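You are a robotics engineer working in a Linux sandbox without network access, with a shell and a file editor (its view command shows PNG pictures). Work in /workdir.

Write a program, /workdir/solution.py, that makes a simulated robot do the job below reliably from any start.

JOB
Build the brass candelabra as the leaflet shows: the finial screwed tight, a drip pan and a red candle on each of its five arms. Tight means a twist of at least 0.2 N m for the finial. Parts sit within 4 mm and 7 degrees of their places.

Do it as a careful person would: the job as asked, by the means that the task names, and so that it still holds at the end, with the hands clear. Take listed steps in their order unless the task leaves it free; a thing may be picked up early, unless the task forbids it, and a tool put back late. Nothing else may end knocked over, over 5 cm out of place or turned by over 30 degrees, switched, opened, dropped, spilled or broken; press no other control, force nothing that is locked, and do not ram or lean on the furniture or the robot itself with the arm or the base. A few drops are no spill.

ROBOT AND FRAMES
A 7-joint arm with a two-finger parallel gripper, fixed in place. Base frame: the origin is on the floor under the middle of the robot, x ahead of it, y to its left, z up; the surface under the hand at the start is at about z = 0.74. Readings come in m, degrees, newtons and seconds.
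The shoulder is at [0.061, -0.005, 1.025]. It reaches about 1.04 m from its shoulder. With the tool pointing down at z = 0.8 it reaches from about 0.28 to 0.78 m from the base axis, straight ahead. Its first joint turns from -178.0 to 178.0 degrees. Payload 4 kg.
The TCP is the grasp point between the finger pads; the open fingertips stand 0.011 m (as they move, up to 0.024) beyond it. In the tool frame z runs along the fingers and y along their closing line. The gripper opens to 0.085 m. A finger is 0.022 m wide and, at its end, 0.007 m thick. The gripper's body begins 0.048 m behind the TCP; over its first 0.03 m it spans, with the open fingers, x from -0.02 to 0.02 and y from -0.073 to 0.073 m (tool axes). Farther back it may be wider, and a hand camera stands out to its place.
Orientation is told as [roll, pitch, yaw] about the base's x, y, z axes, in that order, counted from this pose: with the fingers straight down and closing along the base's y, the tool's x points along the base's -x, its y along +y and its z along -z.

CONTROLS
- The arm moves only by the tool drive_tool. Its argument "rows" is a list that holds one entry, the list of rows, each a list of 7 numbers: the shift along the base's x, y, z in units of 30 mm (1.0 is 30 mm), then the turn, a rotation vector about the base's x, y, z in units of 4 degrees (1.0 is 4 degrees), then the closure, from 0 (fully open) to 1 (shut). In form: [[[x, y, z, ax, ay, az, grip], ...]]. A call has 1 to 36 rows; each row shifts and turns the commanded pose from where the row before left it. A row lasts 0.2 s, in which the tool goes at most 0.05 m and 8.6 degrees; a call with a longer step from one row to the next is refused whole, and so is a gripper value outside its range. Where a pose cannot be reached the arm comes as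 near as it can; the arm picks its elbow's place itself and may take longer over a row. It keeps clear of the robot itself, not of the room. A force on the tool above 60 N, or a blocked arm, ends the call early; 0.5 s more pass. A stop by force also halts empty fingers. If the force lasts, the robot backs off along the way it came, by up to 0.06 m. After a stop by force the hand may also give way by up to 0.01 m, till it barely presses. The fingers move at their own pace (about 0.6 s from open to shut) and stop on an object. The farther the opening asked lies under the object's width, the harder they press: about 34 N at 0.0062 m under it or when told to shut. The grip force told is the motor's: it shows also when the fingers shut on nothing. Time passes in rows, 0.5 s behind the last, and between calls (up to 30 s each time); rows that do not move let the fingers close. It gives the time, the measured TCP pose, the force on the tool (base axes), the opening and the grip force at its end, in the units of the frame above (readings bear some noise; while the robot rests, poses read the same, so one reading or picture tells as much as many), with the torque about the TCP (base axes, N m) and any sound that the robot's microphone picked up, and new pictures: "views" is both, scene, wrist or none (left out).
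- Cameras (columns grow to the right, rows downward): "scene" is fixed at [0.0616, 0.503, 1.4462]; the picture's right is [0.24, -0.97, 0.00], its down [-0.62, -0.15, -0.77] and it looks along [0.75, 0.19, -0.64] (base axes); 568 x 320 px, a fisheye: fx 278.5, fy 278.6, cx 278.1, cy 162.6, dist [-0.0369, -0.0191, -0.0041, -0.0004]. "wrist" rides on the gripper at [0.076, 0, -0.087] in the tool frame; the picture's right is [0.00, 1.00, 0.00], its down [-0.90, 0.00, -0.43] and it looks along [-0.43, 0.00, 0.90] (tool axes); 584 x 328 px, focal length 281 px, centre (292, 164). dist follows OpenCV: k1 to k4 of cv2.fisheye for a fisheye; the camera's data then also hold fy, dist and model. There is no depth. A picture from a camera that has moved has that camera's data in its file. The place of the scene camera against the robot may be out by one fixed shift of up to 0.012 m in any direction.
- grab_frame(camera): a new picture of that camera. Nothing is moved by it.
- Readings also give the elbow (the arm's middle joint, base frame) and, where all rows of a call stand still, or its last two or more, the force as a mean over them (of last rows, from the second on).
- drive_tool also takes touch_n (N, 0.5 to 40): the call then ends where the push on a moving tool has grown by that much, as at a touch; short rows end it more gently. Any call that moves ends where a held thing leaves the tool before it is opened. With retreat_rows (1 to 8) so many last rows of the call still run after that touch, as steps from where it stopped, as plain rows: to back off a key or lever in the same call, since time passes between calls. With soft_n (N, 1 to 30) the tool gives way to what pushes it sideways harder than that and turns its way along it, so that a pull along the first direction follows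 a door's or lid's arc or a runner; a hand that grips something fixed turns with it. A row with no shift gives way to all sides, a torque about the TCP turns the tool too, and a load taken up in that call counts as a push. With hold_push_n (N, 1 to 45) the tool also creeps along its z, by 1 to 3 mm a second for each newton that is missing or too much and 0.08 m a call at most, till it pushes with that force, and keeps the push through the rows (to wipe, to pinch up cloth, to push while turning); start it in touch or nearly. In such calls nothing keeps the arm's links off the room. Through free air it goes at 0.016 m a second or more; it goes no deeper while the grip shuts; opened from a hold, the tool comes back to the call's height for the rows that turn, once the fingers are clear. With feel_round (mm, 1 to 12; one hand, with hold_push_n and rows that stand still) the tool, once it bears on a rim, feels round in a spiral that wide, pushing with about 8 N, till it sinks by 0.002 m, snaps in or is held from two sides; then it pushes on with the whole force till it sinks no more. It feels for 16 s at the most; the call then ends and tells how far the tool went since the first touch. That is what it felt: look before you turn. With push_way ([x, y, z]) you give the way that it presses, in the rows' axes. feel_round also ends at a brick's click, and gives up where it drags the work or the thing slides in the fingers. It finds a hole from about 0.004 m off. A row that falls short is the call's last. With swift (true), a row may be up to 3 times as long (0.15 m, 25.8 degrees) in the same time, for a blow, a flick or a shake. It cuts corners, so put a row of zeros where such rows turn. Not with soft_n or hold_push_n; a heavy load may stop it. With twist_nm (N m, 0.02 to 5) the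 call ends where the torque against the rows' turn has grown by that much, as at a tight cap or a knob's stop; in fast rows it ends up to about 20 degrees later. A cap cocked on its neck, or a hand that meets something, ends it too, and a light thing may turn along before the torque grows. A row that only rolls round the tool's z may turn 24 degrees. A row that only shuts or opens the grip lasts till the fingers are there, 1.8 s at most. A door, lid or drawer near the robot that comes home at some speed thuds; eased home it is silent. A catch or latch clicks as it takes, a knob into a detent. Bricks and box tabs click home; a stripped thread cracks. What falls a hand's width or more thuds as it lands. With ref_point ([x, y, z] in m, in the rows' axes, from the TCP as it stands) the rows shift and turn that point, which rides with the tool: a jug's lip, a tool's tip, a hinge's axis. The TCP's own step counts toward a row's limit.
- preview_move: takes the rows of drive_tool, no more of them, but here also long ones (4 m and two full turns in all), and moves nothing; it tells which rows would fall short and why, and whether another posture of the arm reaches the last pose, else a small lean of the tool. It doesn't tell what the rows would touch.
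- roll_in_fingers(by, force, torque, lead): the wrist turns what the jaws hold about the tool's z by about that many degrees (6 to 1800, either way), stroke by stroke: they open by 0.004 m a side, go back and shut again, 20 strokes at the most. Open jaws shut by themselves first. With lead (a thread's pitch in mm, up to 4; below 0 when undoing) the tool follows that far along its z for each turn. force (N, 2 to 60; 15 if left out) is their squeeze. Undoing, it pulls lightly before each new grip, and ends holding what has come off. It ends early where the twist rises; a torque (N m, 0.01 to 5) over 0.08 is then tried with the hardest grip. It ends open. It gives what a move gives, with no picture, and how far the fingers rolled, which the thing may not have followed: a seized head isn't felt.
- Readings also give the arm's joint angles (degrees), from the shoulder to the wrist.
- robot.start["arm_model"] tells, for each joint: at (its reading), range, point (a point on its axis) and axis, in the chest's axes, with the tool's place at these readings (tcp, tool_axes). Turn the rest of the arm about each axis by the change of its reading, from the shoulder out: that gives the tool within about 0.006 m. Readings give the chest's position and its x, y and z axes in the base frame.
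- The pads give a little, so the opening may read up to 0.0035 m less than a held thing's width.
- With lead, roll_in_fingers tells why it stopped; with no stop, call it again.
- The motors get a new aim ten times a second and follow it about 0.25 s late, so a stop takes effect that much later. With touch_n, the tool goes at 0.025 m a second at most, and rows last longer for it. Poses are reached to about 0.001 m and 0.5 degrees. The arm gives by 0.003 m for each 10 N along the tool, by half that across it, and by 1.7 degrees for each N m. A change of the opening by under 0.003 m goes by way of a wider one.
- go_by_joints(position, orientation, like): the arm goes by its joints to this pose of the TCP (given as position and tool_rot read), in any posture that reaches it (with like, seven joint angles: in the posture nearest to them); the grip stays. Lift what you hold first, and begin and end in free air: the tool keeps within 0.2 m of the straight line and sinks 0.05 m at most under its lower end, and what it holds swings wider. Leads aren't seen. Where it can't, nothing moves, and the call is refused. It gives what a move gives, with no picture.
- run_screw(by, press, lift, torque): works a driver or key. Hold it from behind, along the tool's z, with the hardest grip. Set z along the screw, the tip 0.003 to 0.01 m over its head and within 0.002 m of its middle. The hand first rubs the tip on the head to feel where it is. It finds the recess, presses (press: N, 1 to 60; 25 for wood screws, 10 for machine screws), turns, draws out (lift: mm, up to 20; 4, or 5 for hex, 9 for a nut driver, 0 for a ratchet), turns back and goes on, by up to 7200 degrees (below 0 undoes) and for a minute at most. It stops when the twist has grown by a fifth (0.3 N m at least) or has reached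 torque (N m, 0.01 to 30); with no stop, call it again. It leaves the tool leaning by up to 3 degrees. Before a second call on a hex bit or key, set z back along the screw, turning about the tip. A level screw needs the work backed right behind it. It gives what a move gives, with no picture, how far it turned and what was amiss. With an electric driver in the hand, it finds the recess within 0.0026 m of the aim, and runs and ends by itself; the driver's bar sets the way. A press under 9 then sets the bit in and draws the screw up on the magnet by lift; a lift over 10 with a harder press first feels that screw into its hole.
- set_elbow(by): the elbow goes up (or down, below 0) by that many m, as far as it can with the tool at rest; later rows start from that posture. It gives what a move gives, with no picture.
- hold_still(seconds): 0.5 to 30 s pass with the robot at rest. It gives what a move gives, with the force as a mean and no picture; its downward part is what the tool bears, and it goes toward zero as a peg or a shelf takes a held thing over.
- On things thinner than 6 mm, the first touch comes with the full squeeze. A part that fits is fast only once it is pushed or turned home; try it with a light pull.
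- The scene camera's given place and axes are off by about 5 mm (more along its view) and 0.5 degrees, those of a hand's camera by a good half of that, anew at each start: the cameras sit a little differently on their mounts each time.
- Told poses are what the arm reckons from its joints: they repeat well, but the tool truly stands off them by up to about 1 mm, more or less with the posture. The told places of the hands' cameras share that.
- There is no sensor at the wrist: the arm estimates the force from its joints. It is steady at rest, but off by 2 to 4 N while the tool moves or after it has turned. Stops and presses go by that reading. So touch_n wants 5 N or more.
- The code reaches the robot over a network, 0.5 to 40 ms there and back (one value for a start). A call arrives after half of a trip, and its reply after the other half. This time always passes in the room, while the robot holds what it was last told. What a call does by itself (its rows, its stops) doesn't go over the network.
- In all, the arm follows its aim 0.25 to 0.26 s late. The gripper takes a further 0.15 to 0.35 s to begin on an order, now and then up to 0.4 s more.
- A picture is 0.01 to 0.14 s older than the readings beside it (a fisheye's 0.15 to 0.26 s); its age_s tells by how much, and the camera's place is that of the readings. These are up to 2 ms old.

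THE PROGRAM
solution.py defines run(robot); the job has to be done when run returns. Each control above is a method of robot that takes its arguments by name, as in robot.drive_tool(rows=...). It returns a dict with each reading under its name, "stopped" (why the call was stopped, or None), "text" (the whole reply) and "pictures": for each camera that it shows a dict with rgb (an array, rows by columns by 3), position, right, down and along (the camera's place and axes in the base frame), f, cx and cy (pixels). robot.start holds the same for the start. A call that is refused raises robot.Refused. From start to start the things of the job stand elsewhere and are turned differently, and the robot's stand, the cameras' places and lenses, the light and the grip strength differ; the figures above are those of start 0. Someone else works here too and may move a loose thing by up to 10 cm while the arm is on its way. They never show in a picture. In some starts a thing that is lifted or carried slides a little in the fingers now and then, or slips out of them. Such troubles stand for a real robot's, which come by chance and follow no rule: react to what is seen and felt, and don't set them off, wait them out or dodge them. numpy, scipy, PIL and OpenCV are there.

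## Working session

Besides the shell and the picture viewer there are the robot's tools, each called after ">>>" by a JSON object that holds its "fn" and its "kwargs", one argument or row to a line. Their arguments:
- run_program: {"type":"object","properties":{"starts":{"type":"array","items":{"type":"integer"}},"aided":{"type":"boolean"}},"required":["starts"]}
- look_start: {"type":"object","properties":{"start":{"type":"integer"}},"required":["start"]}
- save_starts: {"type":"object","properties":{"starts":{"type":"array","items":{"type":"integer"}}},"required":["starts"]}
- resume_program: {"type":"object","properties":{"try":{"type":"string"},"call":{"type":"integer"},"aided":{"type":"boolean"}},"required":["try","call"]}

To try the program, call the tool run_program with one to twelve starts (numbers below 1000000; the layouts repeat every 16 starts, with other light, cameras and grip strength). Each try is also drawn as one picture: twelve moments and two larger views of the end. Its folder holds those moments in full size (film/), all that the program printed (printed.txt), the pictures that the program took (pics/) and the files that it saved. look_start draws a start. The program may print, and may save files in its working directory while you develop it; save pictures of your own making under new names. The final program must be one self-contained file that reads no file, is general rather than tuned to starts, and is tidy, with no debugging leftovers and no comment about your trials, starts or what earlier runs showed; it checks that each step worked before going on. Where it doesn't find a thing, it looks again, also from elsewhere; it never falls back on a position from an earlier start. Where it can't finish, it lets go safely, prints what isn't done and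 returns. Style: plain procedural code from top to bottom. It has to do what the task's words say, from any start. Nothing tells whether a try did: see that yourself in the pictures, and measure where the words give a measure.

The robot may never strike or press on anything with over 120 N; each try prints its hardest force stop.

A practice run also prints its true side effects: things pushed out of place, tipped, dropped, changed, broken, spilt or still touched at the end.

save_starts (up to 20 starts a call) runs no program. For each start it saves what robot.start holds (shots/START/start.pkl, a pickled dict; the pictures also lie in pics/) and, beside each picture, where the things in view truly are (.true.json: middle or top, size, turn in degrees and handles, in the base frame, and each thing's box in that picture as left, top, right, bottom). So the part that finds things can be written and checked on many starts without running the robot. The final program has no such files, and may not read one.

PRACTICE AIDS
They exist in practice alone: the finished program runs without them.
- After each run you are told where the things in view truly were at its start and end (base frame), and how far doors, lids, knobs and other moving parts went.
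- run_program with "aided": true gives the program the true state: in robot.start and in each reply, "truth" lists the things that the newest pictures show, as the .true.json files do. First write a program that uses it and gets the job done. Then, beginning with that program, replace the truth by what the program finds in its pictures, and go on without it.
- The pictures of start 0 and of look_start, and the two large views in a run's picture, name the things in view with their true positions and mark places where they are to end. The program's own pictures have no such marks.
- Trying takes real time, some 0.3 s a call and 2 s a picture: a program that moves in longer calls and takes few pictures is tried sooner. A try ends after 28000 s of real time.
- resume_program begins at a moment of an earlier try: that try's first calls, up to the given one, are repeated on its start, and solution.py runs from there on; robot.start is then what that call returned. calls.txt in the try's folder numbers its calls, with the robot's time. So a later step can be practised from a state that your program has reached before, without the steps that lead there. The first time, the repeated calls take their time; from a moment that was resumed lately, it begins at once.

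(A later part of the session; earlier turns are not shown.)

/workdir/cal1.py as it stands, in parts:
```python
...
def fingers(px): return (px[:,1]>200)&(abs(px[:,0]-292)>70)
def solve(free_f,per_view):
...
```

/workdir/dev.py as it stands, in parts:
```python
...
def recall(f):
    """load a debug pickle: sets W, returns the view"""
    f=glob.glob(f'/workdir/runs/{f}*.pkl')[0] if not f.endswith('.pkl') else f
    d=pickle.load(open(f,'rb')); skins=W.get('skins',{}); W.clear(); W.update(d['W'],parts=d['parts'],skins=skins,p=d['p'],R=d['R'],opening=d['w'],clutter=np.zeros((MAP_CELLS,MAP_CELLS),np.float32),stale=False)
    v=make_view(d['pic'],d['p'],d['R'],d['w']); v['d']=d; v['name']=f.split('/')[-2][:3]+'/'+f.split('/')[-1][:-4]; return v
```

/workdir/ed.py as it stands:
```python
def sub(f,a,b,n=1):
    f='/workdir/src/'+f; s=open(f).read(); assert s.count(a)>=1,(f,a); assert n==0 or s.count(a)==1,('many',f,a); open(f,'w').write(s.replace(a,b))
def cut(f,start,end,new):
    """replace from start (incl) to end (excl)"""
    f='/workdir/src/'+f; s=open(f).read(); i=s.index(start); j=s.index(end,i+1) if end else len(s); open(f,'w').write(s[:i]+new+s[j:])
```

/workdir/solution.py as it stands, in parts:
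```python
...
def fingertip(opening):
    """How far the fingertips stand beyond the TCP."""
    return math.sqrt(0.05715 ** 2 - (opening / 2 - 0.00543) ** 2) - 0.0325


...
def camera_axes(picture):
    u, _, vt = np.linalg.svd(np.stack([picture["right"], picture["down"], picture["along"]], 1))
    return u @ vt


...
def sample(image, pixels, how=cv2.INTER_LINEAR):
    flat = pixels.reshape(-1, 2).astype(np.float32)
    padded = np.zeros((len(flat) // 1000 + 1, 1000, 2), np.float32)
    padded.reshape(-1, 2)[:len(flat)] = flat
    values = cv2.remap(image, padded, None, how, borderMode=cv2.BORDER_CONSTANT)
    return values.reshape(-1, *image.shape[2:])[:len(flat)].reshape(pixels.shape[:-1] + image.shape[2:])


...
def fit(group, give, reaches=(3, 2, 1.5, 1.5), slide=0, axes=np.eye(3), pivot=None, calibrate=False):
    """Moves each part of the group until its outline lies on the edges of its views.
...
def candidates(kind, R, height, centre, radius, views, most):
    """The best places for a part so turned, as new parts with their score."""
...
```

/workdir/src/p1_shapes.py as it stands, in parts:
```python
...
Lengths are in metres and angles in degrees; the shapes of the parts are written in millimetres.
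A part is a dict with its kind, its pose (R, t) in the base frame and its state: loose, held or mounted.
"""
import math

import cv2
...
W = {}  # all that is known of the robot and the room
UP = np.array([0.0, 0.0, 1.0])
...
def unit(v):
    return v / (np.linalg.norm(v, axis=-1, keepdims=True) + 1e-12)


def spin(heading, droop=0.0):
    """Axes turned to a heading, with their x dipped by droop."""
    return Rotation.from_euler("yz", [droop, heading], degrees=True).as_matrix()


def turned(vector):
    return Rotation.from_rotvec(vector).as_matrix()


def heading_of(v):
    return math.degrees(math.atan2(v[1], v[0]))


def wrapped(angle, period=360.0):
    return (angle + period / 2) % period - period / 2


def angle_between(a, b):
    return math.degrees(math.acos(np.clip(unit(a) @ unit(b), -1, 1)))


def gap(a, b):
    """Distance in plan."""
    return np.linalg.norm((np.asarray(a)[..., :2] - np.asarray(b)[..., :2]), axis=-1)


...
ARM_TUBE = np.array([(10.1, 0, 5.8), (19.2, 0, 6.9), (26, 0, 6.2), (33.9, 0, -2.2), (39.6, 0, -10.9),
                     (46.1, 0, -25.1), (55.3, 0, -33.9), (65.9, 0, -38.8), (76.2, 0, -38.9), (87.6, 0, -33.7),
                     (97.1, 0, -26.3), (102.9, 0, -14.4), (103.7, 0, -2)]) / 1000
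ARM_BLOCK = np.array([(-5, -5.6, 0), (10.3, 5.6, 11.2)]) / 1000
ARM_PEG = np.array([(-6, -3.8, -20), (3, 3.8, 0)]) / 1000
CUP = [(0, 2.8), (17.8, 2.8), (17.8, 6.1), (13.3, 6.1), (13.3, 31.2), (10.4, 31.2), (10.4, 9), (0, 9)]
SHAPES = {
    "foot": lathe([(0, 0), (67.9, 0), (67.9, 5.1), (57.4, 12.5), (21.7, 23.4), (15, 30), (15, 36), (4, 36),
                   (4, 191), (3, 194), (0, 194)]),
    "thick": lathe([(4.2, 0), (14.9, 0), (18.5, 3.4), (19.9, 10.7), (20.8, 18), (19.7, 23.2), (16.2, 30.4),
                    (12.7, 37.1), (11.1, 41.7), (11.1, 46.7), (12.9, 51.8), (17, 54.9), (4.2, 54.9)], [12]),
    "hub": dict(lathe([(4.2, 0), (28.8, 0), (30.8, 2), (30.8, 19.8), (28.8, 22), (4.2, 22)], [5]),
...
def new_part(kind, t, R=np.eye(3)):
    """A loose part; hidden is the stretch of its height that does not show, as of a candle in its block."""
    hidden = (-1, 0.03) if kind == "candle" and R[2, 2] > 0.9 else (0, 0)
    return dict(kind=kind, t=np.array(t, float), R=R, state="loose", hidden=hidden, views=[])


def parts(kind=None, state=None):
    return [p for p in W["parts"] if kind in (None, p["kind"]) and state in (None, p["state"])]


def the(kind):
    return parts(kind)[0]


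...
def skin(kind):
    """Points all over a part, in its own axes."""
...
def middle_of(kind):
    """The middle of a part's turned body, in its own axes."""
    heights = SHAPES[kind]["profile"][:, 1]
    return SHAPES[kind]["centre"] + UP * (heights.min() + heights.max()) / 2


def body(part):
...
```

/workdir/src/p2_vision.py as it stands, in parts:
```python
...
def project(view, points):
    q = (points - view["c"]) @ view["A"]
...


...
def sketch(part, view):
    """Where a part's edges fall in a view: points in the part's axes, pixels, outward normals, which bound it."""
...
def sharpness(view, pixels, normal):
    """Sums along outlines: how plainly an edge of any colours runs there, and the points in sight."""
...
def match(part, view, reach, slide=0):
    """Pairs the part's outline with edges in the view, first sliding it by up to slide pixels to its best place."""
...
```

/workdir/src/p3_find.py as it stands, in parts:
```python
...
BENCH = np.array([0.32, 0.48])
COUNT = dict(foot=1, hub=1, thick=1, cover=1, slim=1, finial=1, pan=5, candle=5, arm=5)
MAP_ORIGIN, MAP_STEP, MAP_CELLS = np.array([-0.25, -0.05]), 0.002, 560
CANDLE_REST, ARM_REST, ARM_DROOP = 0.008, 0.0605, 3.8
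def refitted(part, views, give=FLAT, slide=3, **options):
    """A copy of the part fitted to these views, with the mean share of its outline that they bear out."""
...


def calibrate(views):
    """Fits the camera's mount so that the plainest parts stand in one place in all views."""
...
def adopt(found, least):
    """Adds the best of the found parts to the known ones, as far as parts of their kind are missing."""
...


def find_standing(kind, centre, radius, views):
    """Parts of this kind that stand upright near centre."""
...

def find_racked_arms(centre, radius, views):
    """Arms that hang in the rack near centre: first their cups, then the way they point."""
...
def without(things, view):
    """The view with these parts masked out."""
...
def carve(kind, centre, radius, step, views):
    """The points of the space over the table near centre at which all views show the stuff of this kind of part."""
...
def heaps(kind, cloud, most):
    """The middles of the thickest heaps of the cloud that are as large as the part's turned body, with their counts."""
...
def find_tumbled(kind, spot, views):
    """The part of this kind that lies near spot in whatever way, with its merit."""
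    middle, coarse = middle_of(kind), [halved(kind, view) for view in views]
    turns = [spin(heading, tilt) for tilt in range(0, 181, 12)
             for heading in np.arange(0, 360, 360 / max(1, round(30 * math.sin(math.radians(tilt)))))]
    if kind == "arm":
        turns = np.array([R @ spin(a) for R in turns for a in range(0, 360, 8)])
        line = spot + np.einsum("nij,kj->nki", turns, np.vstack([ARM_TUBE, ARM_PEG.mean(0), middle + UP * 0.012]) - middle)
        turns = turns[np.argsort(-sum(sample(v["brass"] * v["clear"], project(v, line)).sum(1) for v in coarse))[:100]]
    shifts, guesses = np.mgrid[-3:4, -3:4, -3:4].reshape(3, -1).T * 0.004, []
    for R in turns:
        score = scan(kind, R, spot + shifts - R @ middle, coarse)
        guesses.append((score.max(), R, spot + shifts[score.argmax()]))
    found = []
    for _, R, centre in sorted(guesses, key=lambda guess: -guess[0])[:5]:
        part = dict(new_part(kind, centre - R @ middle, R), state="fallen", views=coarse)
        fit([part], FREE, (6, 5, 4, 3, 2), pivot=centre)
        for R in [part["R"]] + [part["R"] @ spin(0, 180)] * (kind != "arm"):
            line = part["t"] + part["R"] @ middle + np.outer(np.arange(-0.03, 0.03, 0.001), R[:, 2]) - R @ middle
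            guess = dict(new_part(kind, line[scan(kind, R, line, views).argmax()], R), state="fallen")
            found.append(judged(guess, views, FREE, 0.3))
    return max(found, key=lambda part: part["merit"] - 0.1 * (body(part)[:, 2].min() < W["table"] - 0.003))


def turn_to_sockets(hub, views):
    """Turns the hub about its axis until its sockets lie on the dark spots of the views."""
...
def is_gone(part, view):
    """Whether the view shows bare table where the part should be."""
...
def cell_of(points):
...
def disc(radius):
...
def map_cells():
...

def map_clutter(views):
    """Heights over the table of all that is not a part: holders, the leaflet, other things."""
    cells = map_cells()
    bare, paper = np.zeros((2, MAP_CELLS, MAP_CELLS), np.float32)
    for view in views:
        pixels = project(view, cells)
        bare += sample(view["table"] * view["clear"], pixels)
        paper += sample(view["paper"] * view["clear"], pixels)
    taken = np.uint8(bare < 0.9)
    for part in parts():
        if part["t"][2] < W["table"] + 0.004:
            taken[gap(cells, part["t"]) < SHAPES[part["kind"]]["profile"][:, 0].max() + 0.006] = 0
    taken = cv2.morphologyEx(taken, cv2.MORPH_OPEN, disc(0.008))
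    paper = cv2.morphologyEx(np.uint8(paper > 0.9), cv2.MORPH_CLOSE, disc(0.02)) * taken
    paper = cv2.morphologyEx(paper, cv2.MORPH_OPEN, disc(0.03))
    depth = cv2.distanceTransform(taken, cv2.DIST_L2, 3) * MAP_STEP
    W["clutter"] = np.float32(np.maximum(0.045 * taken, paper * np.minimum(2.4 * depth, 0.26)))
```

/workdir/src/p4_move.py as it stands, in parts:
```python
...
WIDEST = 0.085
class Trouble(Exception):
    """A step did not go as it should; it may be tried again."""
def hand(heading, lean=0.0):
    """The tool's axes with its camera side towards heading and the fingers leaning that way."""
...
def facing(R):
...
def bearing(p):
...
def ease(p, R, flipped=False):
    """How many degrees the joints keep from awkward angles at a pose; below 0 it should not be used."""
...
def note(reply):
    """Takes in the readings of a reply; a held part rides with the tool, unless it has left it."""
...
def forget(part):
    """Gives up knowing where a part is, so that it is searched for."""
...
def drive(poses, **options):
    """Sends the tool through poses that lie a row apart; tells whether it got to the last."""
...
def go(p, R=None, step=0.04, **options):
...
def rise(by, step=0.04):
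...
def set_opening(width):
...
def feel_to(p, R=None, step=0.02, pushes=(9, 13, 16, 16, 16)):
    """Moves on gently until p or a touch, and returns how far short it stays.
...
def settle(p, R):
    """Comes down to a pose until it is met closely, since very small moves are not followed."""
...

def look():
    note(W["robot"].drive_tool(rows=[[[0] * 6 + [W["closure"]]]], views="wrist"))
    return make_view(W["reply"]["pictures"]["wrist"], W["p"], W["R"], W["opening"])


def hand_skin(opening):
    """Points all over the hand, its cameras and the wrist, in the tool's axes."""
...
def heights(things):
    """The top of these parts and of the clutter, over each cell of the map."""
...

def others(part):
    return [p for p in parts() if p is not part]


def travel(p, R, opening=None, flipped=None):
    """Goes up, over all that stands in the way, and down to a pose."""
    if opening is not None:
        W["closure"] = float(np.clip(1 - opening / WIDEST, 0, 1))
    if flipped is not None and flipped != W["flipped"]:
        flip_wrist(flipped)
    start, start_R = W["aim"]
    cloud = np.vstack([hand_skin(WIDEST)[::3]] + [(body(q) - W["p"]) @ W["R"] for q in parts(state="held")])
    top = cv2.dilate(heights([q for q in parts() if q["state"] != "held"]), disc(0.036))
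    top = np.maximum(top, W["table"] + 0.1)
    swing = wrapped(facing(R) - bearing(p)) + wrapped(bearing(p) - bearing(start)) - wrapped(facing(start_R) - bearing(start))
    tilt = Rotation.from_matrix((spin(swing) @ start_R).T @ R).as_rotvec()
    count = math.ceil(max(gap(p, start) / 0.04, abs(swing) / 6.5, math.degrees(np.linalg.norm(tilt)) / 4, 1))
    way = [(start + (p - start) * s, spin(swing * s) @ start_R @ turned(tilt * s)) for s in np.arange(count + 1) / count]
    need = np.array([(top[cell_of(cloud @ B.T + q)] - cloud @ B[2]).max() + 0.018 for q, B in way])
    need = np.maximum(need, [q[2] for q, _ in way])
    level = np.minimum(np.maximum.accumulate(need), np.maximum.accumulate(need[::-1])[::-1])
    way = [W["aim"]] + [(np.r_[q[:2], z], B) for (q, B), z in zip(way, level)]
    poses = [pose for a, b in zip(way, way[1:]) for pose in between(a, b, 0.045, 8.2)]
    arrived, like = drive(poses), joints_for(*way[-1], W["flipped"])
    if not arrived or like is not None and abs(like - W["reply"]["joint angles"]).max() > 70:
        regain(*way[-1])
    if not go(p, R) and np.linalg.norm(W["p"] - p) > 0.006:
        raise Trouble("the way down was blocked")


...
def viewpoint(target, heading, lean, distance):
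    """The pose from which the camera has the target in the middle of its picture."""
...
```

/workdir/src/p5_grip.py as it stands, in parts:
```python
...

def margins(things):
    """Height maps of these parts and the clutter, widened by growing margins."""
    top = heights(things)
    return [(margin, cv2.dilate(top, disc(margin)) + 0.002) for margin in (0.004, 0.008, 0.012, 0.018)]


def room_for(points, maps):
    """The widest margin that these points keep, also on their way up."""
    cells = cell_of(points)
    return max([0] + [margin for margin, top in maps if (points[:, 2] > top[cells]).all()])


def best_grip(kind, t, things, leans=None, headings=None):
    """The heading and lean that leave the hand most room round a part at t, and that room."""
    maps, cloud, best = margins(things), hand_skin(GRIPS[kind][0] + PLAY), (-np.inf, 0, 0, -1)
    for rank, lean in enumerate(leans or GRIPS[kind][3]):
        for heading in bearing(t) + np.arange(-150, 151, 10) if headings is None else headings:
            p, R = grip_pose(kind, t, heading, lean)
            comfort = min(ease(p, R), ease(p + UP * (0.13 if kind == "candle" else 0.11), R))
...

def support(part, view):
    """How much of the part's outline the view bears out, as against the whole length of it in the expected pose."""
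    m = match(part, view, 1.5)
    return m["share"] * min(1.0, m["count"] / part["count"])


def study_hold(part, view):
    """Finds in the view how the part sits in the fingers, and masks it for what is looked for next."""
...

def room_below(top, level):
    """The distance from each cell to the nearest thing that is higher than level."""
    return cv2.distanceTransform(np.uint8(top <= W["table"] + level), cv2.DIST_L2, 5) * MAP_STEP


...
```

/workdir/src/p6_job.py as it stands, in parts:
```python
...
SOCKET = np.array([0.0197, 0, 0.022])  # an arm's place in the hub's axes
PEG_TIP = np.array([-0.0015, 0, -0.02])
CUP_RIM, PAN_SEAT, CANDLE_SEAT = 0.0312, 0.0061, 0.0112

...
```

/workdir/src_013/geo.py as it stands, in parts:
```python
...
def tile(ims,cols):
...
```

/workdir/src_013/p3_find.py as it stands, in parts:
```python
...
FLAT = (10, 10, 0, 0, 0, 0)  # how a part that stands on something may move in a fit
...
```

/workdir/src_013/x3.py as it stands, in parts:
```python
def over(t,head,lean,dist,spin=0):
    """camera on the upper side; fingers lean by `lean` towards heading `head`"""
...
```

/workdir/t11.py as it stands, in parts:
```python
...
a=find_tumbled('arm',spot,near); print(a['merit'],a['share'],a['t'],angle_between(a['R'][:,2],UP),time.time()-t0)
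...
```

View /workdir/v/t.png

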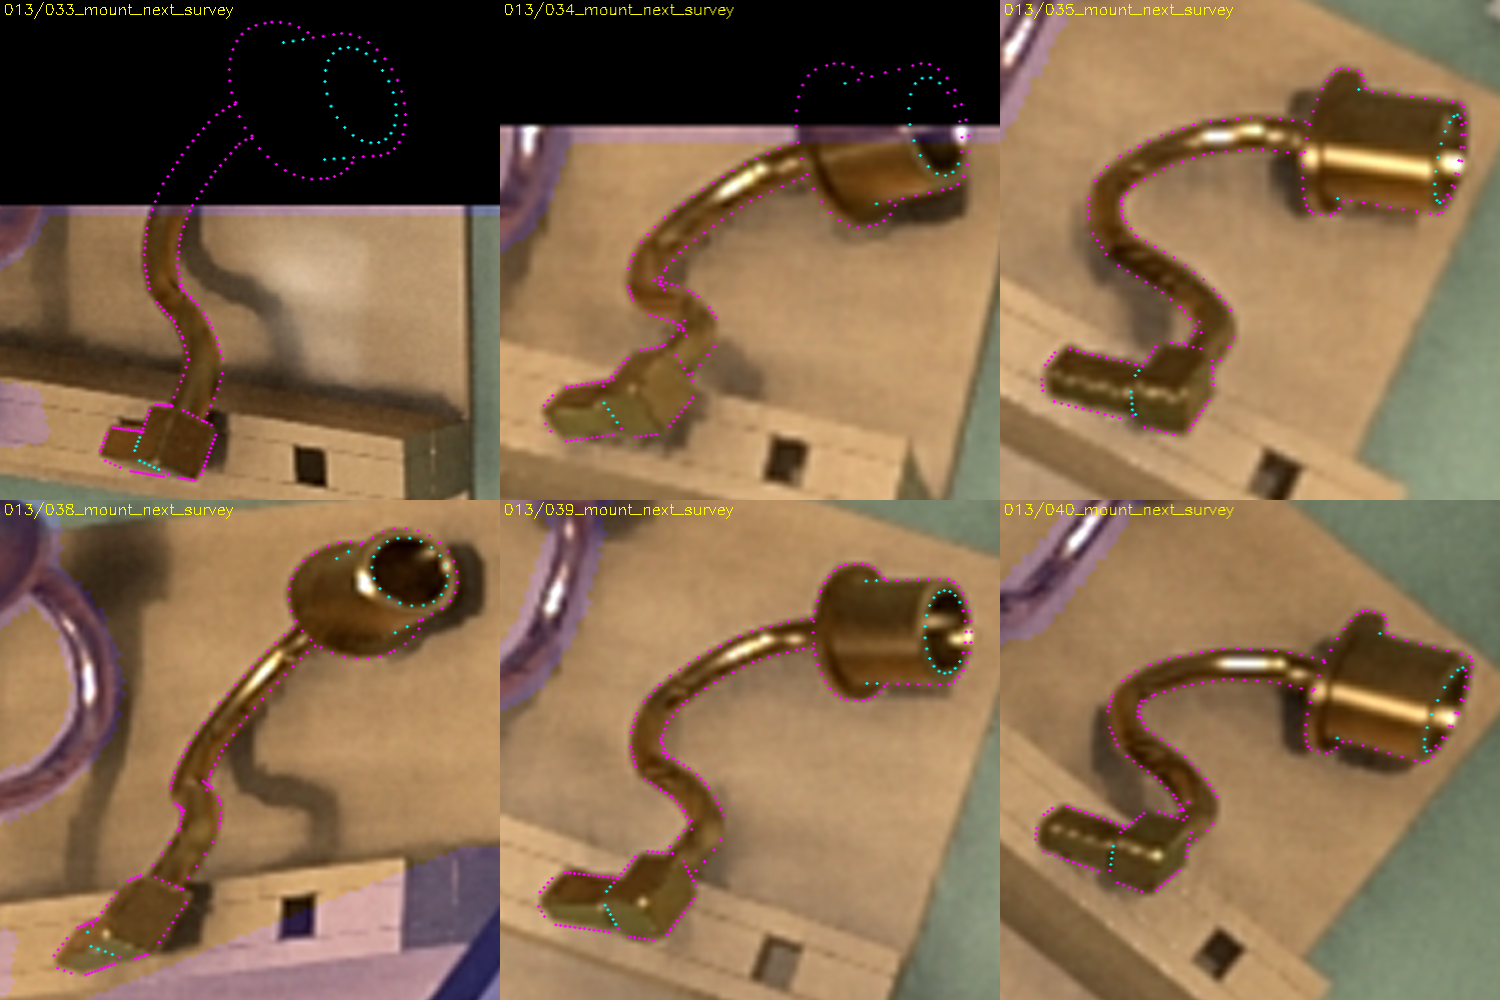

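```bash
cd /workdir; cat > t12.py <<'E'
exec(open('t11.py').read().split("tile(")[0].replace('print(','(lambda *a:0)('))
def faces(a,views,box,name):
    # least squares on the offsets of the 6 faces of a box
    A,b=[],[]
    for v in views:
        m=match(a,v,2.0); P=m['points']
        sel=((P>box[0]-1e-5)&(P<box[1]+1e-5)).all(1)&((abs(P-box[0])<1e-6)|(abs(P-box[1])<1e-6)).sum(1).__ge__(2)
        for p,e,n in zip(P[sel],m['edge'][sel],m['normal'][sel]):
            f=lambda q:(project(v,q@a['R'].T+a['t'])-e)@n
            row=np.zeros(6)
            for s in (0,1):
                for k in range(3):
                    if abs(p[k]-box[s,k])<1e-6: row[3*s+k]=(f(p+np.eye(3)[k]*1e-3)-f(p))
            A.append(row); b.append(-f(p))
    A,b=np.array(A),np.array(b); w=np.ones(len(b))
    for _ in range(5):
        x=np.linalg.solve(A.T*w@A+0.5*np.eye(6),A.T*w@b); w=1/(1+((A@x-b)/0.4)**2)
    print(name,len(b),box.ravel()*1000+x,'sd',0.4/np.sqrt(np.diag(A.T*w@A+0.5*np.eye(6))))
faces(a,near,ARM_PEG,'peg'); faces(a,near,ARM_BLOCK,'block')
for f in ['013_start3/016','013_start7/025','013_start3/019','013_start3/022']:
    v=recall(f); a=parts(state='held')[0]; a['pivot']=np.array([0.003,0,0.006]); c=v['clear']; study_hold(a,v); v['clear']=c
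    print(f,a['share']); faces(a,[v],ARM_PEG,'peg'); faces(a,[v],ARM_BLOCK,'block')
E
python t12.py
```

```text
peg 168 [ -5.33  -3.77 -19.57   3.99   3.33  -0.22] sd [0.07 0.1  0.14 0.09 0.07 0.52]
block 196 [-5.08 -5.69  0.19  9.92  5.39 11.16] sd [0.1  0.08 0.14 0.1  0.08 0.1 ]
013_start3/016 0.6811594202898551
peg 55 [ -5.61  -3.83 -19.6    3.     3.84   0.01] sd [0.09 0.04 0.09 0.57 0.06 0.56]
block 33 [-5.03 -5.02 -0.13 10.32  5.6  11.3 ] sd [0.09 0.07 0.07 0.15 0.57 0.09]
013_start7/025 0.7303370786516854
peg 55 [ -5.46  -3.91 -19.55   3.     3.81  -0.03] sd [0.09 0.04 0.11 0.57 0.05 0.57]
block 24 [-5.01 -5.73  0.02 10.07  6.07 10.92] sd [0.07 0.11 0.08 0.15 0.11 0.12]
013_start3/019 0.2874743326488706
peg 60 [ -6.41  -3.8  -20.     3.     3.9   -0.04] sd [0.11 0.05 0.57 0.57 0.04 0.56]
block 25 [-5.18 -5.98  0.   10.28  6.28 11.22] sd [0.16 0.08 0.57 0.05 0.13 0.19]
013_start3/022 0.3067226890756303
peg 58 [ -6.43  -3.78 -20.     3.     3.96  -0.04] sd [0.12 0.05 0.57 0.57 0.04 0.56]
block 16 [-5.   -5.6   0.   10.33  6.23 11.23] sd [0.57 0.57 0.57 0.05 0.18 0.19]
```

```bash
cd /workdir; python - <<'E'
from ed import *
sub('p1_shapes.py','[(-6, -3.8, -20), (3, 3.8, 0)]','[(-5.4, -3.75, -19.6), (4, 3.75, 0)]')
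sub('p1_shapes.py','(10.3, 5.6, 11.2)]','(10.2, 5.6, 11.2)]')
sub('p6_job.py','PEG_TIP = np.array([-0.0015, 0, -0.02])\n','')
sub('p1_shapes.py','CUP = [','PEG_TIP = np.array([-0.0007, 0, -0.0196])\nCUP = [')
cut('p5_grip.py','def support(part, view):','def room_below','''def shifted_holds(part, view, pivot):
    """The likeliest poses of a held part that has turned and slid between the pads."""
    axes, guesses = W["R"], []
    shifts = np.mgrid[-15:16, 0:1, -15:16].reshape(3, -1).T / 1000 @ axes.T
    for pitch in range(-99, 100, 3) if part["kind"] == "arm" else range(-40, 41, 4):
        turn = turned(axes[:, 1] * math.radians(pitch))
        R, t = turn @ part["R"], pivot + turn @ (part["t"] - pivot)
        points, _, normal, _ = [e[::2] for e in sketch(dict(part, R=R, t=t), view)]
        score, count = sharpness(view, project(view, (t + shifts)[:, None] + points @ R.T), normal)
        score = score / np.maximum(count, 0.6 * len(points)) - 2 * np.linalg.norm(shifts, axis=1)
        guesses.append((score.max() - min(abs(pitch), 40) / 1000, dict(part, R=R, t=t + shifts[score.argmax()])))
    return [refitted(guess, [view], (2, 0.3, 2, 0.2, 3, 0.2), 0, axes=axes, pivot=pivot)
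            for _, guess in sorted(guesses, key=lambda guess: -guess[0])[:5]]


def study_hold(part, view):
    """Finds in the view how the part sits in the fingers; returns the view with the part masked out."""
    axes, kind = W["R"], part["kind"]
    pivot = part["t"] + part["R"] @ part["pivot"]
    length = match(part, view, 1.5)["count"] * (0.5 if kind == "arm" else 1)
    if part["R"][2, 2] > 0.99 and kind not in ("arm", "candle"):
        unmoved = refitted(part, [view], FLAT, 3, pivot=pivot)
    else:
        unmoved = refitted(part, [view], (1, 1, 0.1, 1, 1, 1), 3, pivot=pivot)
    best = max([unmoved] + shifted_holds(part, view, pivot), key=lambda guess: 0.12 * (guess is unmoved) +
               guess["share"] * min(1.0, match(guess, view, 1.5)["count"] / length))
    part.update(R=best["R"], t=best["t"], share=best["share"], hold=(axes.T @ best["R"], (best["t"] - W["p"]) @ axes))
    return without([part], view)


''')
E
sed -i 's/clear=v\[.clear.\]; study_hold(a,v); v\[.clear.\]=clear/study_hold(a,v)/' t10.py; python t10.py
```

```text
013_start3/016_ 0.75 45.0 [-2.2  -0.12  0.85] 4.0
013_start3/017_ 0.67 53.1 [-0.07 -0.06  0.77] 4.3
013_start3/018_ 0.65 48.7 [-0.58 -0.11  3.31] 4.2
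013_start3/019_ 0.66 45.6 [ 2.1  -0.1   4.54] 3.9
013_start3/020_ 0.69 48.9 [ 5.7  -0.07  2.05] 4.2
013_start3/021_ 0.71 48.2 [3.68 0.11 4.49] 4.2
013_start3/022_ 0.68 45.8 [ 4.02 -0.11  5.02] 3.1
013_start3/023_ 0.69 49.7 [6.81 0.01 2.53] 3.9
013_start3/024_ 0.73 48.4 [ 4.16 -0.02  4.84] 3.8
013_start3/025_ 0.65 50.8 [ 5.36 -0.15  3.58] 3.2
013_start3/026_ 0.60 51.6 [ 3.09 -0.06  5.97] 4.1
013_start3/027_ 0.56 65.7 [-3.9  -0.13  9.83] 4.2
013_start7/025_ 0.75 36.3 [-2.33  0.15  0.77] 3.2
013_start7/026_ 0.62 86.3 [-1.63  0.17 -3.05] 3.0
013_start7/027_ 0.62 86.3 [-1.7   0.17 -2.95] 2.9
013_start7/028_ 0.57 84.1 [-4.45  0.14 -0.21] 3.0
013_start7/029_ 0.56 82.7 [-6.43 -0.09  2.3 ] 3.3
013_start7/030_ 0.61 68.8 [-5.34 -0.41  6.24] 3.6
```

```bash
cd /workdir; cp -r src src_015; python - <<'E'
from ed import *
# ---- p3: clutter with holders
cut('p3_find.py','def map_clutter(views):',None,'''def note_holders():
    """Places the arms' rack and the candles' block by the parts in them: axes, origin, corners and height of boxes."""
    arms, candles = parts("arm", "loose"), parts("candle", "loose")
    if len(arms) == 5:
        R, t = spin(heading_of(sum(arm["R"][:, 0] for arm in arms))), np.mean([arm["t"] for arm in arms], axis=0)
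        W["holders"]["plate"] = R, t, (-0.031, -0.121), (0.128, 0.121), 0.011
        W["holders"]["bar"] = R, t, (-0.013, -0.121), (0.011, 0.121), ARM_REST
    if len(candles) == 5:
        spots = np.array([candle["t"] for candle in candles])
        R = spin(heading_of(np.linalg.svd(spots - spots.mean(0))[2][0]))
        W["holders"]["block"] = R, spots.mean(0), (-0.122, -0.025), (0.122, 0.025), 0.039


def map_clutter(views):
    """Heights over the table of all that is not a part: holders, the leaflet, other things."""
    cells = map_cells()
    bare, paper, wood = np.zeros((3, MAP_CELLS, MAP_CELLS), np.float32)
    for view in views:
        pixels = project(view, cells)
        bare += sample(view["table"] * view["clear"], pixels)
        paper += sample(view["paper"] * view["clear"], pixels)
    W["bare"] |= bare > 0.9
    for part in parts():
        if part["t"][2] < W["table"] + 0.004:
            W["bare"] |= gap(cells, part["t"]) < SHAPES[part["kind"]]["profile"][:, 0].max() + 0.006
    for R, t, low, high, height in W["holders"].values():
        local = ((cells - t) @ R)[..., :2]
        wood[((local > low) & (local < high)).all(-1)] = height
    taken = cv2.morphologyEx(np.uint8(~W["bare"]), cv2.MORPH_OPEN, disc(0.008))
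    paper = cv2.morphologyEx(np.uint8(paper > 0.9), cv2.MORPH_CLOSE, disc(0.02)) * taken
    paper = cv2.morphologyEx(paper, cv2.MORPH_OPEN, disc(0.03))
    leaflet = paper * np.minimum(2.4 * cv2.distanceTransform(taken, cv2.DIST_L2, 3) * MAP_STEP, 0.26)
    unknown = 0.045 * taken * (cv2.dilate(wood, disc(0.03)) == 0)
    W["clutter"] = np.float32(np.max([wood, leaflet, unknown], axis=0))
''')
sub('p3_find.py','''    for part in parts():
        if part["t"][2] < W["table"] + 0.004:
            W["bare"]''','''    for part in parts(state="loose"):
        if part["t"][2] < W["table"] + 0.004:
            W["bare"]''')
sub('p3_find.py','''    return max(found, key=lambda part: part["merit"] - 0.1 * (body(part)[:, 2].min() < W["table"] - 0.003))
''','''    return max(found, key=lambda part: part["merit"] + 0.03 * part["R"][2, 2] -
               0.1 * (body(part)[:, 2].min() < W["table"] - 0.003))
''')
sub('p4_move.py','''def look():
''','''def look():
    """A new view from the wrist camera."""
''')
sub('p4_move.py','''def travel(p, R, opening=None''','''def margins(things):
    """Height maps of these parts and the clutter, widened by growing margins."""
    top = heights(things)
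    return [(margin, cv2.dilate(top, disc(margin)) + 0.002) for margin in (0.004, 0.008, 0.012, 0.018)]


def room_for(points, maps):
    """The widest margin that these points keep, also on their way up."""
    cells = cell_of(points)
    return max([0] + [margin for margin, top in maps if (points[:, 2] > top[cells]).all()])


def room_below(top, level):
    """The distance from each cell to the nearest thing that is higher than level."""
    return cv2.distanceTransform(np.uint8(top <= W["table"] + level), cv2.DIST_L2, 5) * MAP_STEP


def travel(p, R, opening=None''')
sub('p4_move.py','''def others(part):
    return [p for p in parts() if p is not part]


''','')
sub('p1_shapes.py','''def the(kind):''','''def others(part):
    return [p for p in parts() if p is not part]


def the(kind):''')
E
git mv 2>/dev/null; rm src/p5_grip.py src/p6_job.py
cat > src/p5_survey.py <<'E'


# ---------------------------------------------------------------- the candelabra as it grows

ROD_TOP = 0.194
SEATS = dict(thick=0.036, hub=0.091, cover=0.1245, slim=0.1355, finial=0.1805)  # heights over the table
SOCKET = np.array([0.0197, 0, 0.022])  # an arm's place in the hub's axes
CUP_RIM, CUP_SEATS = 0.0312, dict(pan=0.0061, candle=0.0112)  # heights in an arm's axes


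def cup_point(arm, height):
    return arm["t"] + arm["R"] @ (SHAPES["arm"]["centre"] + UP * height)


def arm_place(hub, heading):
    """The axes and origin of the arm in the socket that points nearest to heading."""
    R = min([hub["R"] @ spin(72 * k) for k in range(5)], key=lambda R: abs(wrapped(heading_of(R[:, 0]) - heading)))
    return R, hub["t"] + R @ SOCKET


def bare_arms(kind):
    """The mounted arms that still lack a part of this kind."""
    return [arm for arm in parts("arm", "mounted")
            if all(gap(part["t"], cup_point(arm, 0)) > 0.03 for part in parts(kind, "mounted"))]


def open_places(kind):
    """The axes and origins with which a part of this kind can be mounted now."""
    if kind in CUP_SEATS:
        return [(arm["R"], cup_point(arm, CUP_SEATS[kind])) for arm in bare_arms(kind)]
    if kind == "arm":
        places = [arm_place(hub, heading_of(hub["R"][:, 0]) + 72 * k) for hub in parts("hub", "mounted") for k in range(5)]
        return [(R, t) for R, t in places if all(gap(t, arm["t"]) > 0.01 for arm in parts("arm", "mounted"))]
    return [(np.eye(3), foot["t"] + UP * SEATS[kind]) for foot in parts("foot", "mounted") if kind in SEATS]


def move_mounted(by, angle=0.0):
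    """Takes note that the candelabra has shifted and its hub has turned."""
    centre = the("foot")["t"]
    for part in parts(state="mounted"):
        part["R"], part["t"] = spin(angle) @ part["R"], centre + by + spin(angle) @ (part["t"] - centre)


def find_rod(views):
    """Takes over the foot's place from the views; searches for it if it has been moved."""
    foot = the("foot")
    views = [view for view in views if match(foot, view, 1.5)["sight"] > 0.6] or views
    seen = refitted(foot, views, FLAT, 5)
    if seen["share"] < 0.4:
        found = candidates("foot", np.eye(3), W["table"], foot["t"], 0.15, views, 3)
        seen = max([seen] + [refitted(dict(foot, t=c["t"]), views) for c in found], key=lambda p: p["share"])
    if seen["share"] < 0.4:
        raise Trouble("the foot is not to be seen")
    W["stale"] |= gap(seen["t"], foot["t"]) > 0.01
    move_mounted(seen["t"] - foot["t"])


def seat_arms():
    for arm in parts("arm", "mounted"):
        R, t = arm_place(the("hub"), heading_of(arm["R"][:, 0]))
        arm.update(R=R @ spin(0, 1.5), t=t)


def find_hub(view):
    hub = the("hub")
    hub.update(refitted(hub, [view], (1, 1, 0.1, 1, 1, 5), 3, pivot=hub["t"] + UP * 0.011))
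    seat_arms()


def find_cup(arm, view):
    arm.update(refitted(arm, [view], (0.3, 0.3, 0.05, 0, 0.5, 3), 4))
    if arm["share"] < 0.3:
        W["stale"] = True
        raise Trouble("a cup is not to be seen")


def find_candelabra(views):
    """Takes over where the foot stands and which way the arms point."""
    find_rod(views)
    centre, arms = the("foot")["t"], parts("arm", "mounted")
    if arms:
        line = np.vstack([np.vstack([ARM_TUBE[5:], middle_of("arm")]) @ arm["R"].T + arm["t"] - centre for arm in arms])
        angles = np.arange(-180, 180, 0.5)
        points = np.array([line @ spin(a).T + centre for a in angles])
        score = sum(sample(view["brass"] * view["clear"], project(view, points)).sum(1) for view in views)
        move_mounted(0, angles[np.argmax(np.convolve(score, np.ones(5), "same") * np.where(abs(angles) > 36, 0.8, 1))])
    for arm in arms:
        near = [view for view in views if match(arm, view, 1.5)["sight"] > 0.6]
        arm.update(refitted(arm, near, (1, 1, 0.5, 1, 2, 3), 3) if near else {})


def study_candelabra():
    """Measures the candelabra from three sides, and returns the views."""
    foot, views = the("foot"), []
    distance = 0.33 if parts("candle", "mounted") else 0.29
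    for turn, lean in ((-30, 35), (0, 45), (30, 35)):
        travel(*viewpoint(foot["t"] + UP * 0.125, bearing(foot["t"]) + turn, lean, distance), WIDEST, False)
        views.append(look())
    find_candelabra(views)
    return views


# ---------------------------------------------------------------- surveying

# the point looked at, and the hand's heading, lean and distance
SURVEY = [((0.48, 0.42), 40, 40, 0.45), ((0.40, 0.33), 40, 25, 0.43), ((0.27, 0.43), -5, 25, 0.36),
          ((0.27, 0.45), 60, 0, 0.38), ((0.22, 0.47), 65, 25, 0.43), ((0.10, 0.70), 80, 38, 0.44),
          ((0.27, 0.43), 125, 25, 0.36)]
WIDER_SURVEY = [((0.55, 0.28), 20, 30, 0.40), ((0.45, 0.55), 45, 40, 0.40), ((0.25, 0.68), 70, 40, 0.40),
                ((0.08, 0.55), 90, 25, 0.42)]


def look_from(places):
    views = []
    for spot, heading, lean, distance in places:
        p, R = viewpoint(np.r_[spot, W["table"]], heading, lean, distance)
        p[2] = max([p[2]] + [body(part)[:, 2].max() + 0.05 for part in parts(state="mounted")])
        travel(p, R, WIDEST, False)
        views.append(look())
    return views


def look_round(spot, count):
    """Close views of a spot from directions that lie well apart."""
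    maps, cloud, options, chosen, views = margins(parts())[-1:], hand_skin(WIDEST), [], [], []
    for turn, lean in itertools.product(range(-90, 91, 30), range(0, 61, 12)):
        for distance in (0.24, 0.28, 0.33, 0.4):
            p, R = viewpoint(spot, bearing(spot) + turn, lean, distance)
            if ease(p, R) > 3 and room_for(cloud @ R.T + p - UP * 0.025, maps):
                options.append((p, R, 150 * distance + abs(turn) / 15))
                break
    for _ in range(count if options else 0):
        chosen.append(max(options, key=lambda o: min(
            [45] + [angle_between(o[1] @ W["sight"], c[1] @ W["sight"]) for c in chosen]) - o[2]))
    for p, R, _ in sorted(chosen, key=lambda option: wrapped(facing(option[1]) - bearing(spot))):
        travel(p, R, WIDEST, False)
        views.append(look())
    return views


def missing():
    return [kind for kind in COUNT if len(parts(kind)) < COUNT[kind]]


def classify(part):
    """Tells of a part that was found in any pose whether it is in its place, stands ready or has fallen."""
    kind, axis, height = part["kind"], part["R"][:, 2], part["t"][2] - W["table"]
    for R, t in open_places(kind):
        if np.linalg.norm(part["t"] - t) < 0.004 and angle_between(axis, R[:, 2]) < 7:
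            return dict(part, state="mounted")
    if kind == "arm":
        return dict(part, state="loose") if angle_between(axis, UP) < 8 and abs(height - ARM_REST) < 0.006 else part
    for rest in (0, CANDLE_REST) if kind == "candle" else (0,):
        if angle_between(axis, UP) < 6 and abs(height - rest) < 0.004:
            return refitted(new_part(kind, np.r_[part["t"][:2], W["table"] + rest]), part["views"])
    return part


def inspect(kinds, spot):
    """Looks closely at a spot, and adds the part of one of these kinds that it finds there."""
    views = [without(parts(), view) for view in look_round(spot, 4)]
    found = [find_tumbled(kind, middle, views) for kind in kinds
             for middle, _ in heaps(kind, carve(kind, spot, 0.11 if kind == "arm" else 0.06, 0.003, views), 1)]
    for part in sorted(found, key=lambda part: -part["merit"])[:1]:
        if part["merit"] > 0.5:
            W["parts"].append(classify(part))
            if part["kind"] == "hub":
                turn_to_sockets(W["parts"][-1], views)


def find_fallen(views):
    """Inspects the places at which the views show brass or wax that belongs to no known part."""
    for waxen in (True, False):
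        tried = []
        while len(tried) < 4:
            kinds = [kind for kind in missing() if (kind == "candle") == waxen]
            if not kinds:
                break
            cloud = carve(kinds[0], BENCH, 0.5, 0.005, [without(parts(), view) for view in views])
            spots = [spot for spot, _ in heaps(kinds[0], cloud, 8) if all(gap(spot, t) > 0.03 for t in tried)]
            if not spots:
                break
            tried.append(spots[0])
            inspect(kinds, spots[0])


def find_loose(views, known):
    """Finds the parts that stand as they should. One that was dropped and is in a new place is left to be inspected."""
    W["parts"] = parts(state="mounted")
    found = [p for kind in missing() if kind != "arm" for p in find_standing(kind, BENCH, 0.45, views)]
    if "arm" in missing():
        found += find_racked_arms(BENCH, 0.55, views)
    adopt([p for p in found if p["kind"] not in W["dropped"] or
           any(q["kind"] == p["kind"] and gap(q["t"], p["t"]) < 0.005 for q in known)], 0.45)


def survey():
    """Looks over the table and finds all parts; looks again if one is missing or has moved meanwhile."""
    known = parts(state="loose")
    for _ in range(3):
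        views = look_from(SURVEY)
        if not W["calibrated"]:
            calibrate(views)
        if parts("foot", "mounted"):
            find_candelabra(views)
        find_loose(views, known)
        if missing():
            views += look_from(WIDER_SURVEY)
            find_loose(views, known)
        if not any(is_gone(part, view) for part in parts(state="loose") for view in views):
            break
    for hub in parts("hub", "loose"):
        turn_to_sockets(hub, hub["views"])
    if not W["calibrated"]:
        fit(parts(), FLAT, (1.5, 1.5), calibrate=True)
        note_holders()
    map_clutter(views)
    W["calibrated"] |= len(missing()) < 3
    find_fallen(views)
    W["stale"] = False


def watch(view):
    """Notes whether a part that lay about has left its place."""
    W["stale"] |= any(is_gone(part, view) for part in parts(state="loose") + parts(state="fallen"))
E
cat > src/p6_grip.py <<'E'


# ---------------------------------------------------------------- gripping

# width, height of the fingers' lowest corner, height of the hold, and the leans of the hand that will do;
# for an arm this is the grip on its cup
GRIPS = dict(foot=(0.008, 0.155, 0.17, (25, 15)), thick=(0.0416, 0.009, 0.018, (25,)),
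             hub=(0.0616, 0.004, 0.012, (25, 20)), cover=(0.0516, 0.0015, 0.006, (15, 20, 25)),
             slim=(0.0256, 0.018, 0.029, (20, 10, 30)), finial=(0.0264, 0.003, 0.009, (0,)),
             pan=(0.055, 0.0015, 0.007, (25, 20, 30)), candle=(0.0174, 0.062, 0.076, (5, 10, 15, 20, 25)),
             arm=(0.0266, 0.014, 0.023, (25, 10)))
PLAY = 0.015  # how much wider than a part the fingers open
ROOT_LEAN, ROOT_WIDTH, ROOT_HOLD = 50, 0.0119, np.array([0.003, 0, 0.006])  # the grip on an arm's root block


def tcp_for(corner, R, width):
    """Where the TCP is when the lowest corner of the fingers is at this point."""
    return corner + R @ (0.011, 0, -fingertip(width))


def grip_pose(kind, t, heading, lean):
    """The pose of the tool that holds an upright part with its axis in the middle of the pads."""
    width, low, hold, _ = GRIPS[kind]
    slope, up = math.tan(math.radians(lean)) + 1e-6, hold - low
    ahead = (min(up / slope, 0.022 / math.cos(math.radians(lean)) - up * slope) - up * slope) / 2
    R = hand(heading, lean)
    return tcp_for(t + spin(heading) @ (-ahead, 0, low), R, width), R


def root_grip_pose(arm):
    R = arm["R"] @ hand(0, ROOT_LEAN)
    return tcp_for(arm["t"] + arm["R"] @ (0.005, 0, 0.002), R, ROOT_WIDTH), R


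def best_grip(kind, t, things, leans=None):
    """The heading and lean that leave the hand most room round a part at t, and that room."""
    maps, cloud, best = margins(things), hand_skin(GRIPS[kind][0] + PLAY), (-np.inf, 0, 0, -1)
    for rank, lean in enumerate(leans or GRIPS[kind][3]):
        for heading in bearing(t) + np.arange(-150, 151, 10):
            p, R = grip_pose(kind, t, heading, lean)
            comfort = min(ease(p, R), ease(p + UP * (0.13 if kind == "candle" else 0.11), R))
            if comfort > 0:
                room = room_for(cloud @ R.T + p, maps)
                score = 1000 * room + min(comfort, 25) / 8 - abs(wrapped(heading - bearing(t))) / 50 - rank
                best = max(best, (score + 20 * (room > 0), heading, lean, room))
    return best[1:]


def plan_pick(part, things, leans=None):
    heading, lean, room = best_grip(part["kind"], part["t"], things, leans)
    return heading, lean, room if room_for(body(part) + UP * 0.045, margins(things)[:1]) else 0


def confirm(part, give=FLAT):
    """Looks at a part from close by and takes over its place."""
    view = look()
    watch(view)
    seen = refitted(part, [view], give, 8)
    if W["stale"] or seen["share"] < 0.4:
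        W["stale"] = True
        raise Trouble(f"things are no longer as they were round the {part['kind']}")
    part.update(seen)
    return view


def close_on(part, p, R, width, pivot, way=UP):
    """Comes in along way round the part and grips it at pivot, a point in its own axes."""
    go(p + way * 0.03, R)
    blocked = feel_to(p, R) > 0.003
    if not blocked:
        if np.linalg.norm(W["p"] - p) > 0.001:
            go(p, R)
        set_opening(0)
    if blocked or not width - 0.007 < W["opening"] < width + 0.003:
        W["stale"] = True
        set_opening(max(width + PLAY, W["opening"] + 0.005))
        go(p + way * 0.1, R, 0.02)
        raise Trouble(f"the fingers did not get hold of the {part['kind']}")
    aside = (part["t"] + part["R"] @ pivot - W["p"]) @ W["R"][:, 1]
    hold = W["R"].T @ part["R"], (part["t"] - W["p"]) @ W["R"] - (0, aside, 0)
    part.update(state="held", hold=hold, pivot=pivot, hidden=(0, 0), purpose="mount")
    note(W["reply"])


def pick(part, leans=None):
    """Takes up a part that stands upright."""
    kind = part["kind"]
    width, _, hold, _ = GRIPS[kind]
    heading, lean, _ = plan_pick(part, others(part), leans)
    p, R = grip_pose(kind, part["t"], heading, lean)
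    travel(p + UP * 0.075, R, width + PLAY, False)
    view = confirm(part)
    if kind == "hub":
        turn_to_sockets(part, [view])
        part.update(refitted(part, [view], (5, 5, 0, 0, 0, 5)))
    close_on(part, *grip_pose(kind, part["t"], heading, lean), width, UP * hold)
    part["lean"] = lean
    rise(0.035, 0.012)


def pick_arm(arm):
    """Takes an arm by its root block, levels it so that its peg is free, and draws it out of the rack."""
    p, R = root_grip_pose(arm)
    travel(p + UP * 0.07, R, 0.034, True)
    confirm(arm, (5, 5, 0.2, 0, 0.2, 3))
    close_on(arm, *root_grip_pose(arm), ROOT_WIDTH, ROOT_HOLD)
    peg = ARM_PEG.mean(0)
    p, R = pose_for(arm, spin(heading_of(arm["R"][:, 0]), 0.5), peg, arm["t"] + arm["R"] @ peg)
    go(p + UP * 0.002, R)
    rise(0.026, 0.004)


def pose_for(part, R, point, target):
    """The pose of the tool that turns the held part to R and brings this point of it to target."""
    tool = R @ part["hold"][0].T
    return target - R @ point - tool @ part["hold"][1], tool


def upright(part, heading, axis=UP):
    """The held part's axes when it is set along axis and the hand faces heading."""
    R = spin(heading - facing(W["R"])) @ part["R"]
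    across = np.cross(R[:, 2], axis)
    return turned(unit(across) * math.radians(angle_between(R[:, 2], axis))) @ R


def release(part, state, width=None):
    part["state"] = state
    set_opening(width or W["opening"] + PLAY)


def shifted_holds(part, view, pivot):
    """The likeliest poses of a held part that has turned and slid between the pads."""
    axes, guesses = W["R"], []
    shifts = np.mgrid[-15:16, 0:1, -15:16].reshape(3, -1).T / 1000 @ axes.T
    for pitch in range(-99, 100, 3) if part["kind"] == "arm" else range(-40, 41, 4):
        turn = turned(axes[:, 1] * math.radians(pitch))
        R, t = turn @ part["R"], pivot + turn @ (part["t"] - pivot)
        points, _, normal, _ = [e[::2] for e in sketch(dict(part, R=R, t=t), view)]
        score, count = sharpness(view, project(view, (t + shifts)[:, None] + points @ R.T), normal)
        score = score / np.maximum(count, 0.6 * len(points)) - 2 * np.linalg.norm(shifts, axis=1)
        guesses.append((score.max() - min(abs(pitch), 40) / 1000, dict(part, R=R, t=t + shifts[score.argmax()])))
    return [refitted(guess, [view], (2, 0.3, 2, 0.2, 3, 0.2), 0, axes=axes, pivot=pivot)
            for _, guess in sorted(guesses, key=lambda guess: -guess[0])[:5]]


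def study_hold(part, view):
    """Finds in the view how the part sits in the fingers; returns the view with the part masked out."""
    axes, kind = W["R"], part["kind"]
    pivot = part["t"] + part["R"] @ part["pivot"]
    length = match(part, view, 1.5)["count"] * (0.5 if kind == "arm" else 1)
    if part["purpose"] != "mount":
        unmoved = refitted(part, [view], (1.5, 0.3, 1.5, 2, 2, 2), 3, axes=axes, pivot=pivot)
    else:
        unmoved = refitted(part, [view], (1, 1, 0.1, 1, 1, 1) if kind in ("arm", "candle") else FLAT, 3, pivot=pivot)
    best = max([unmoved] + shifted_holds(part, view, pivot), key=lambda guess: 0.12 * (guess is unmoved) +
               guess["share"] * min(1.0, match(guess, view, 1.5)["count"] / length))
    part.update(R=best["R"], t=best["t"], share=best["share"], hold=(axes.T @ best["R"], (best["t"] - W["p"]) @ axes))
    return without([part], view)


def show(part, p, R, back=0.0, aside=0.0, flipped=None):
    """Holds the part a little before its place, so that one picture has both, and sees how it sits in the fingers."""
    travel(p + spin(facing(R)) @ (-back, aside, 0), R, None, flipped)
    view = study_hold(part, look())
    watch(view)
    return view


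# ---------------------------------------------------------------- setting things right

# the tilt from which a part rocks back onto its base, and the height from which it may be let go
STEADY = dict(foot=(5, 0.002), thick=(17, 0.003), slim=(17, 0.003), finial=(22, 0.004), candle=(5, 0.002),
              hub=(68, 0.02), cover=(74, 0.02), pan=(74, 0.02), arm=(-1, 0.002))


def free_place(cloud, poses, later=()):
    """The spot, axes and wrist posture with which points over the table have most room and the tool takes its poses.

    The later poses are for the wrist's usual posture.
    """
    things = [part for part in parts() if part["state"] != "held"]
    maps, cells = margins(things), map_cells()[::10, ::10].reshape(-1, 3)
    reach = gap(cells, W["shoulder"])
    worth = 10 * np.minimum(room_below(heights(things), -0.01)[cell_of(cells)], 0.075) - 0.4 * gap(cells, W["p"])
    worth -= 9 * ((reach < 0.38) | (reach > 0.65)) + sum(0.5 * (gap(cells, foot["t"]) < 0.21) for foot in parts("foot"))
    options = []
    for k, heading, flipped in itertools.product(np.argsort(-worth)[:120], range(0, 360, 15), (False, True)):
        turn = spin(heading)
        comfort = min(ease(cells[k] + turn @ p + UP * up, turn @ R, flipped) for p, R in poses for up in (0, 0.1))
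        if comfort > 0:
            comfort = min([comfort] + [ease(cells[k] + turn @ p, turn @ R) for p, R in later])
            room = room_for(cloud @ turn.T + cells[k], maps)
            score = worth[k] + 20 * room + min(comfort, 20) / 100 + (comfort > 0) - 0.1 * (flipped != W["flipped"])
            options += [(score, cells[k], turn, flipped)] * (room > 0)
    if not options:
        raise Trouble("there is no free place on the table")
    return max(options, key=lambda option: option[0])[1:]


def standing_turn(kind, hold, cloud):
    """The tool's axes (heading 0) in which a part so held stands most nearly upright, or None if it would fall over."""
    axis, points = hold[0][:, 2], skin(kind) @ hold[0].T + hold[1]
    exact = math.degrees(math.atan2(axis[0], -axis[2]))
    for lean in sorted([np.clip(exact, -45, 85), *range(-45, 86, 5)], key=lambda lean: abs(wrapped(lean - exact))):
        if abs(wrapped(lean - exact)) > STEADY[kind][0]:
            return None
        R = hand(0, lean)
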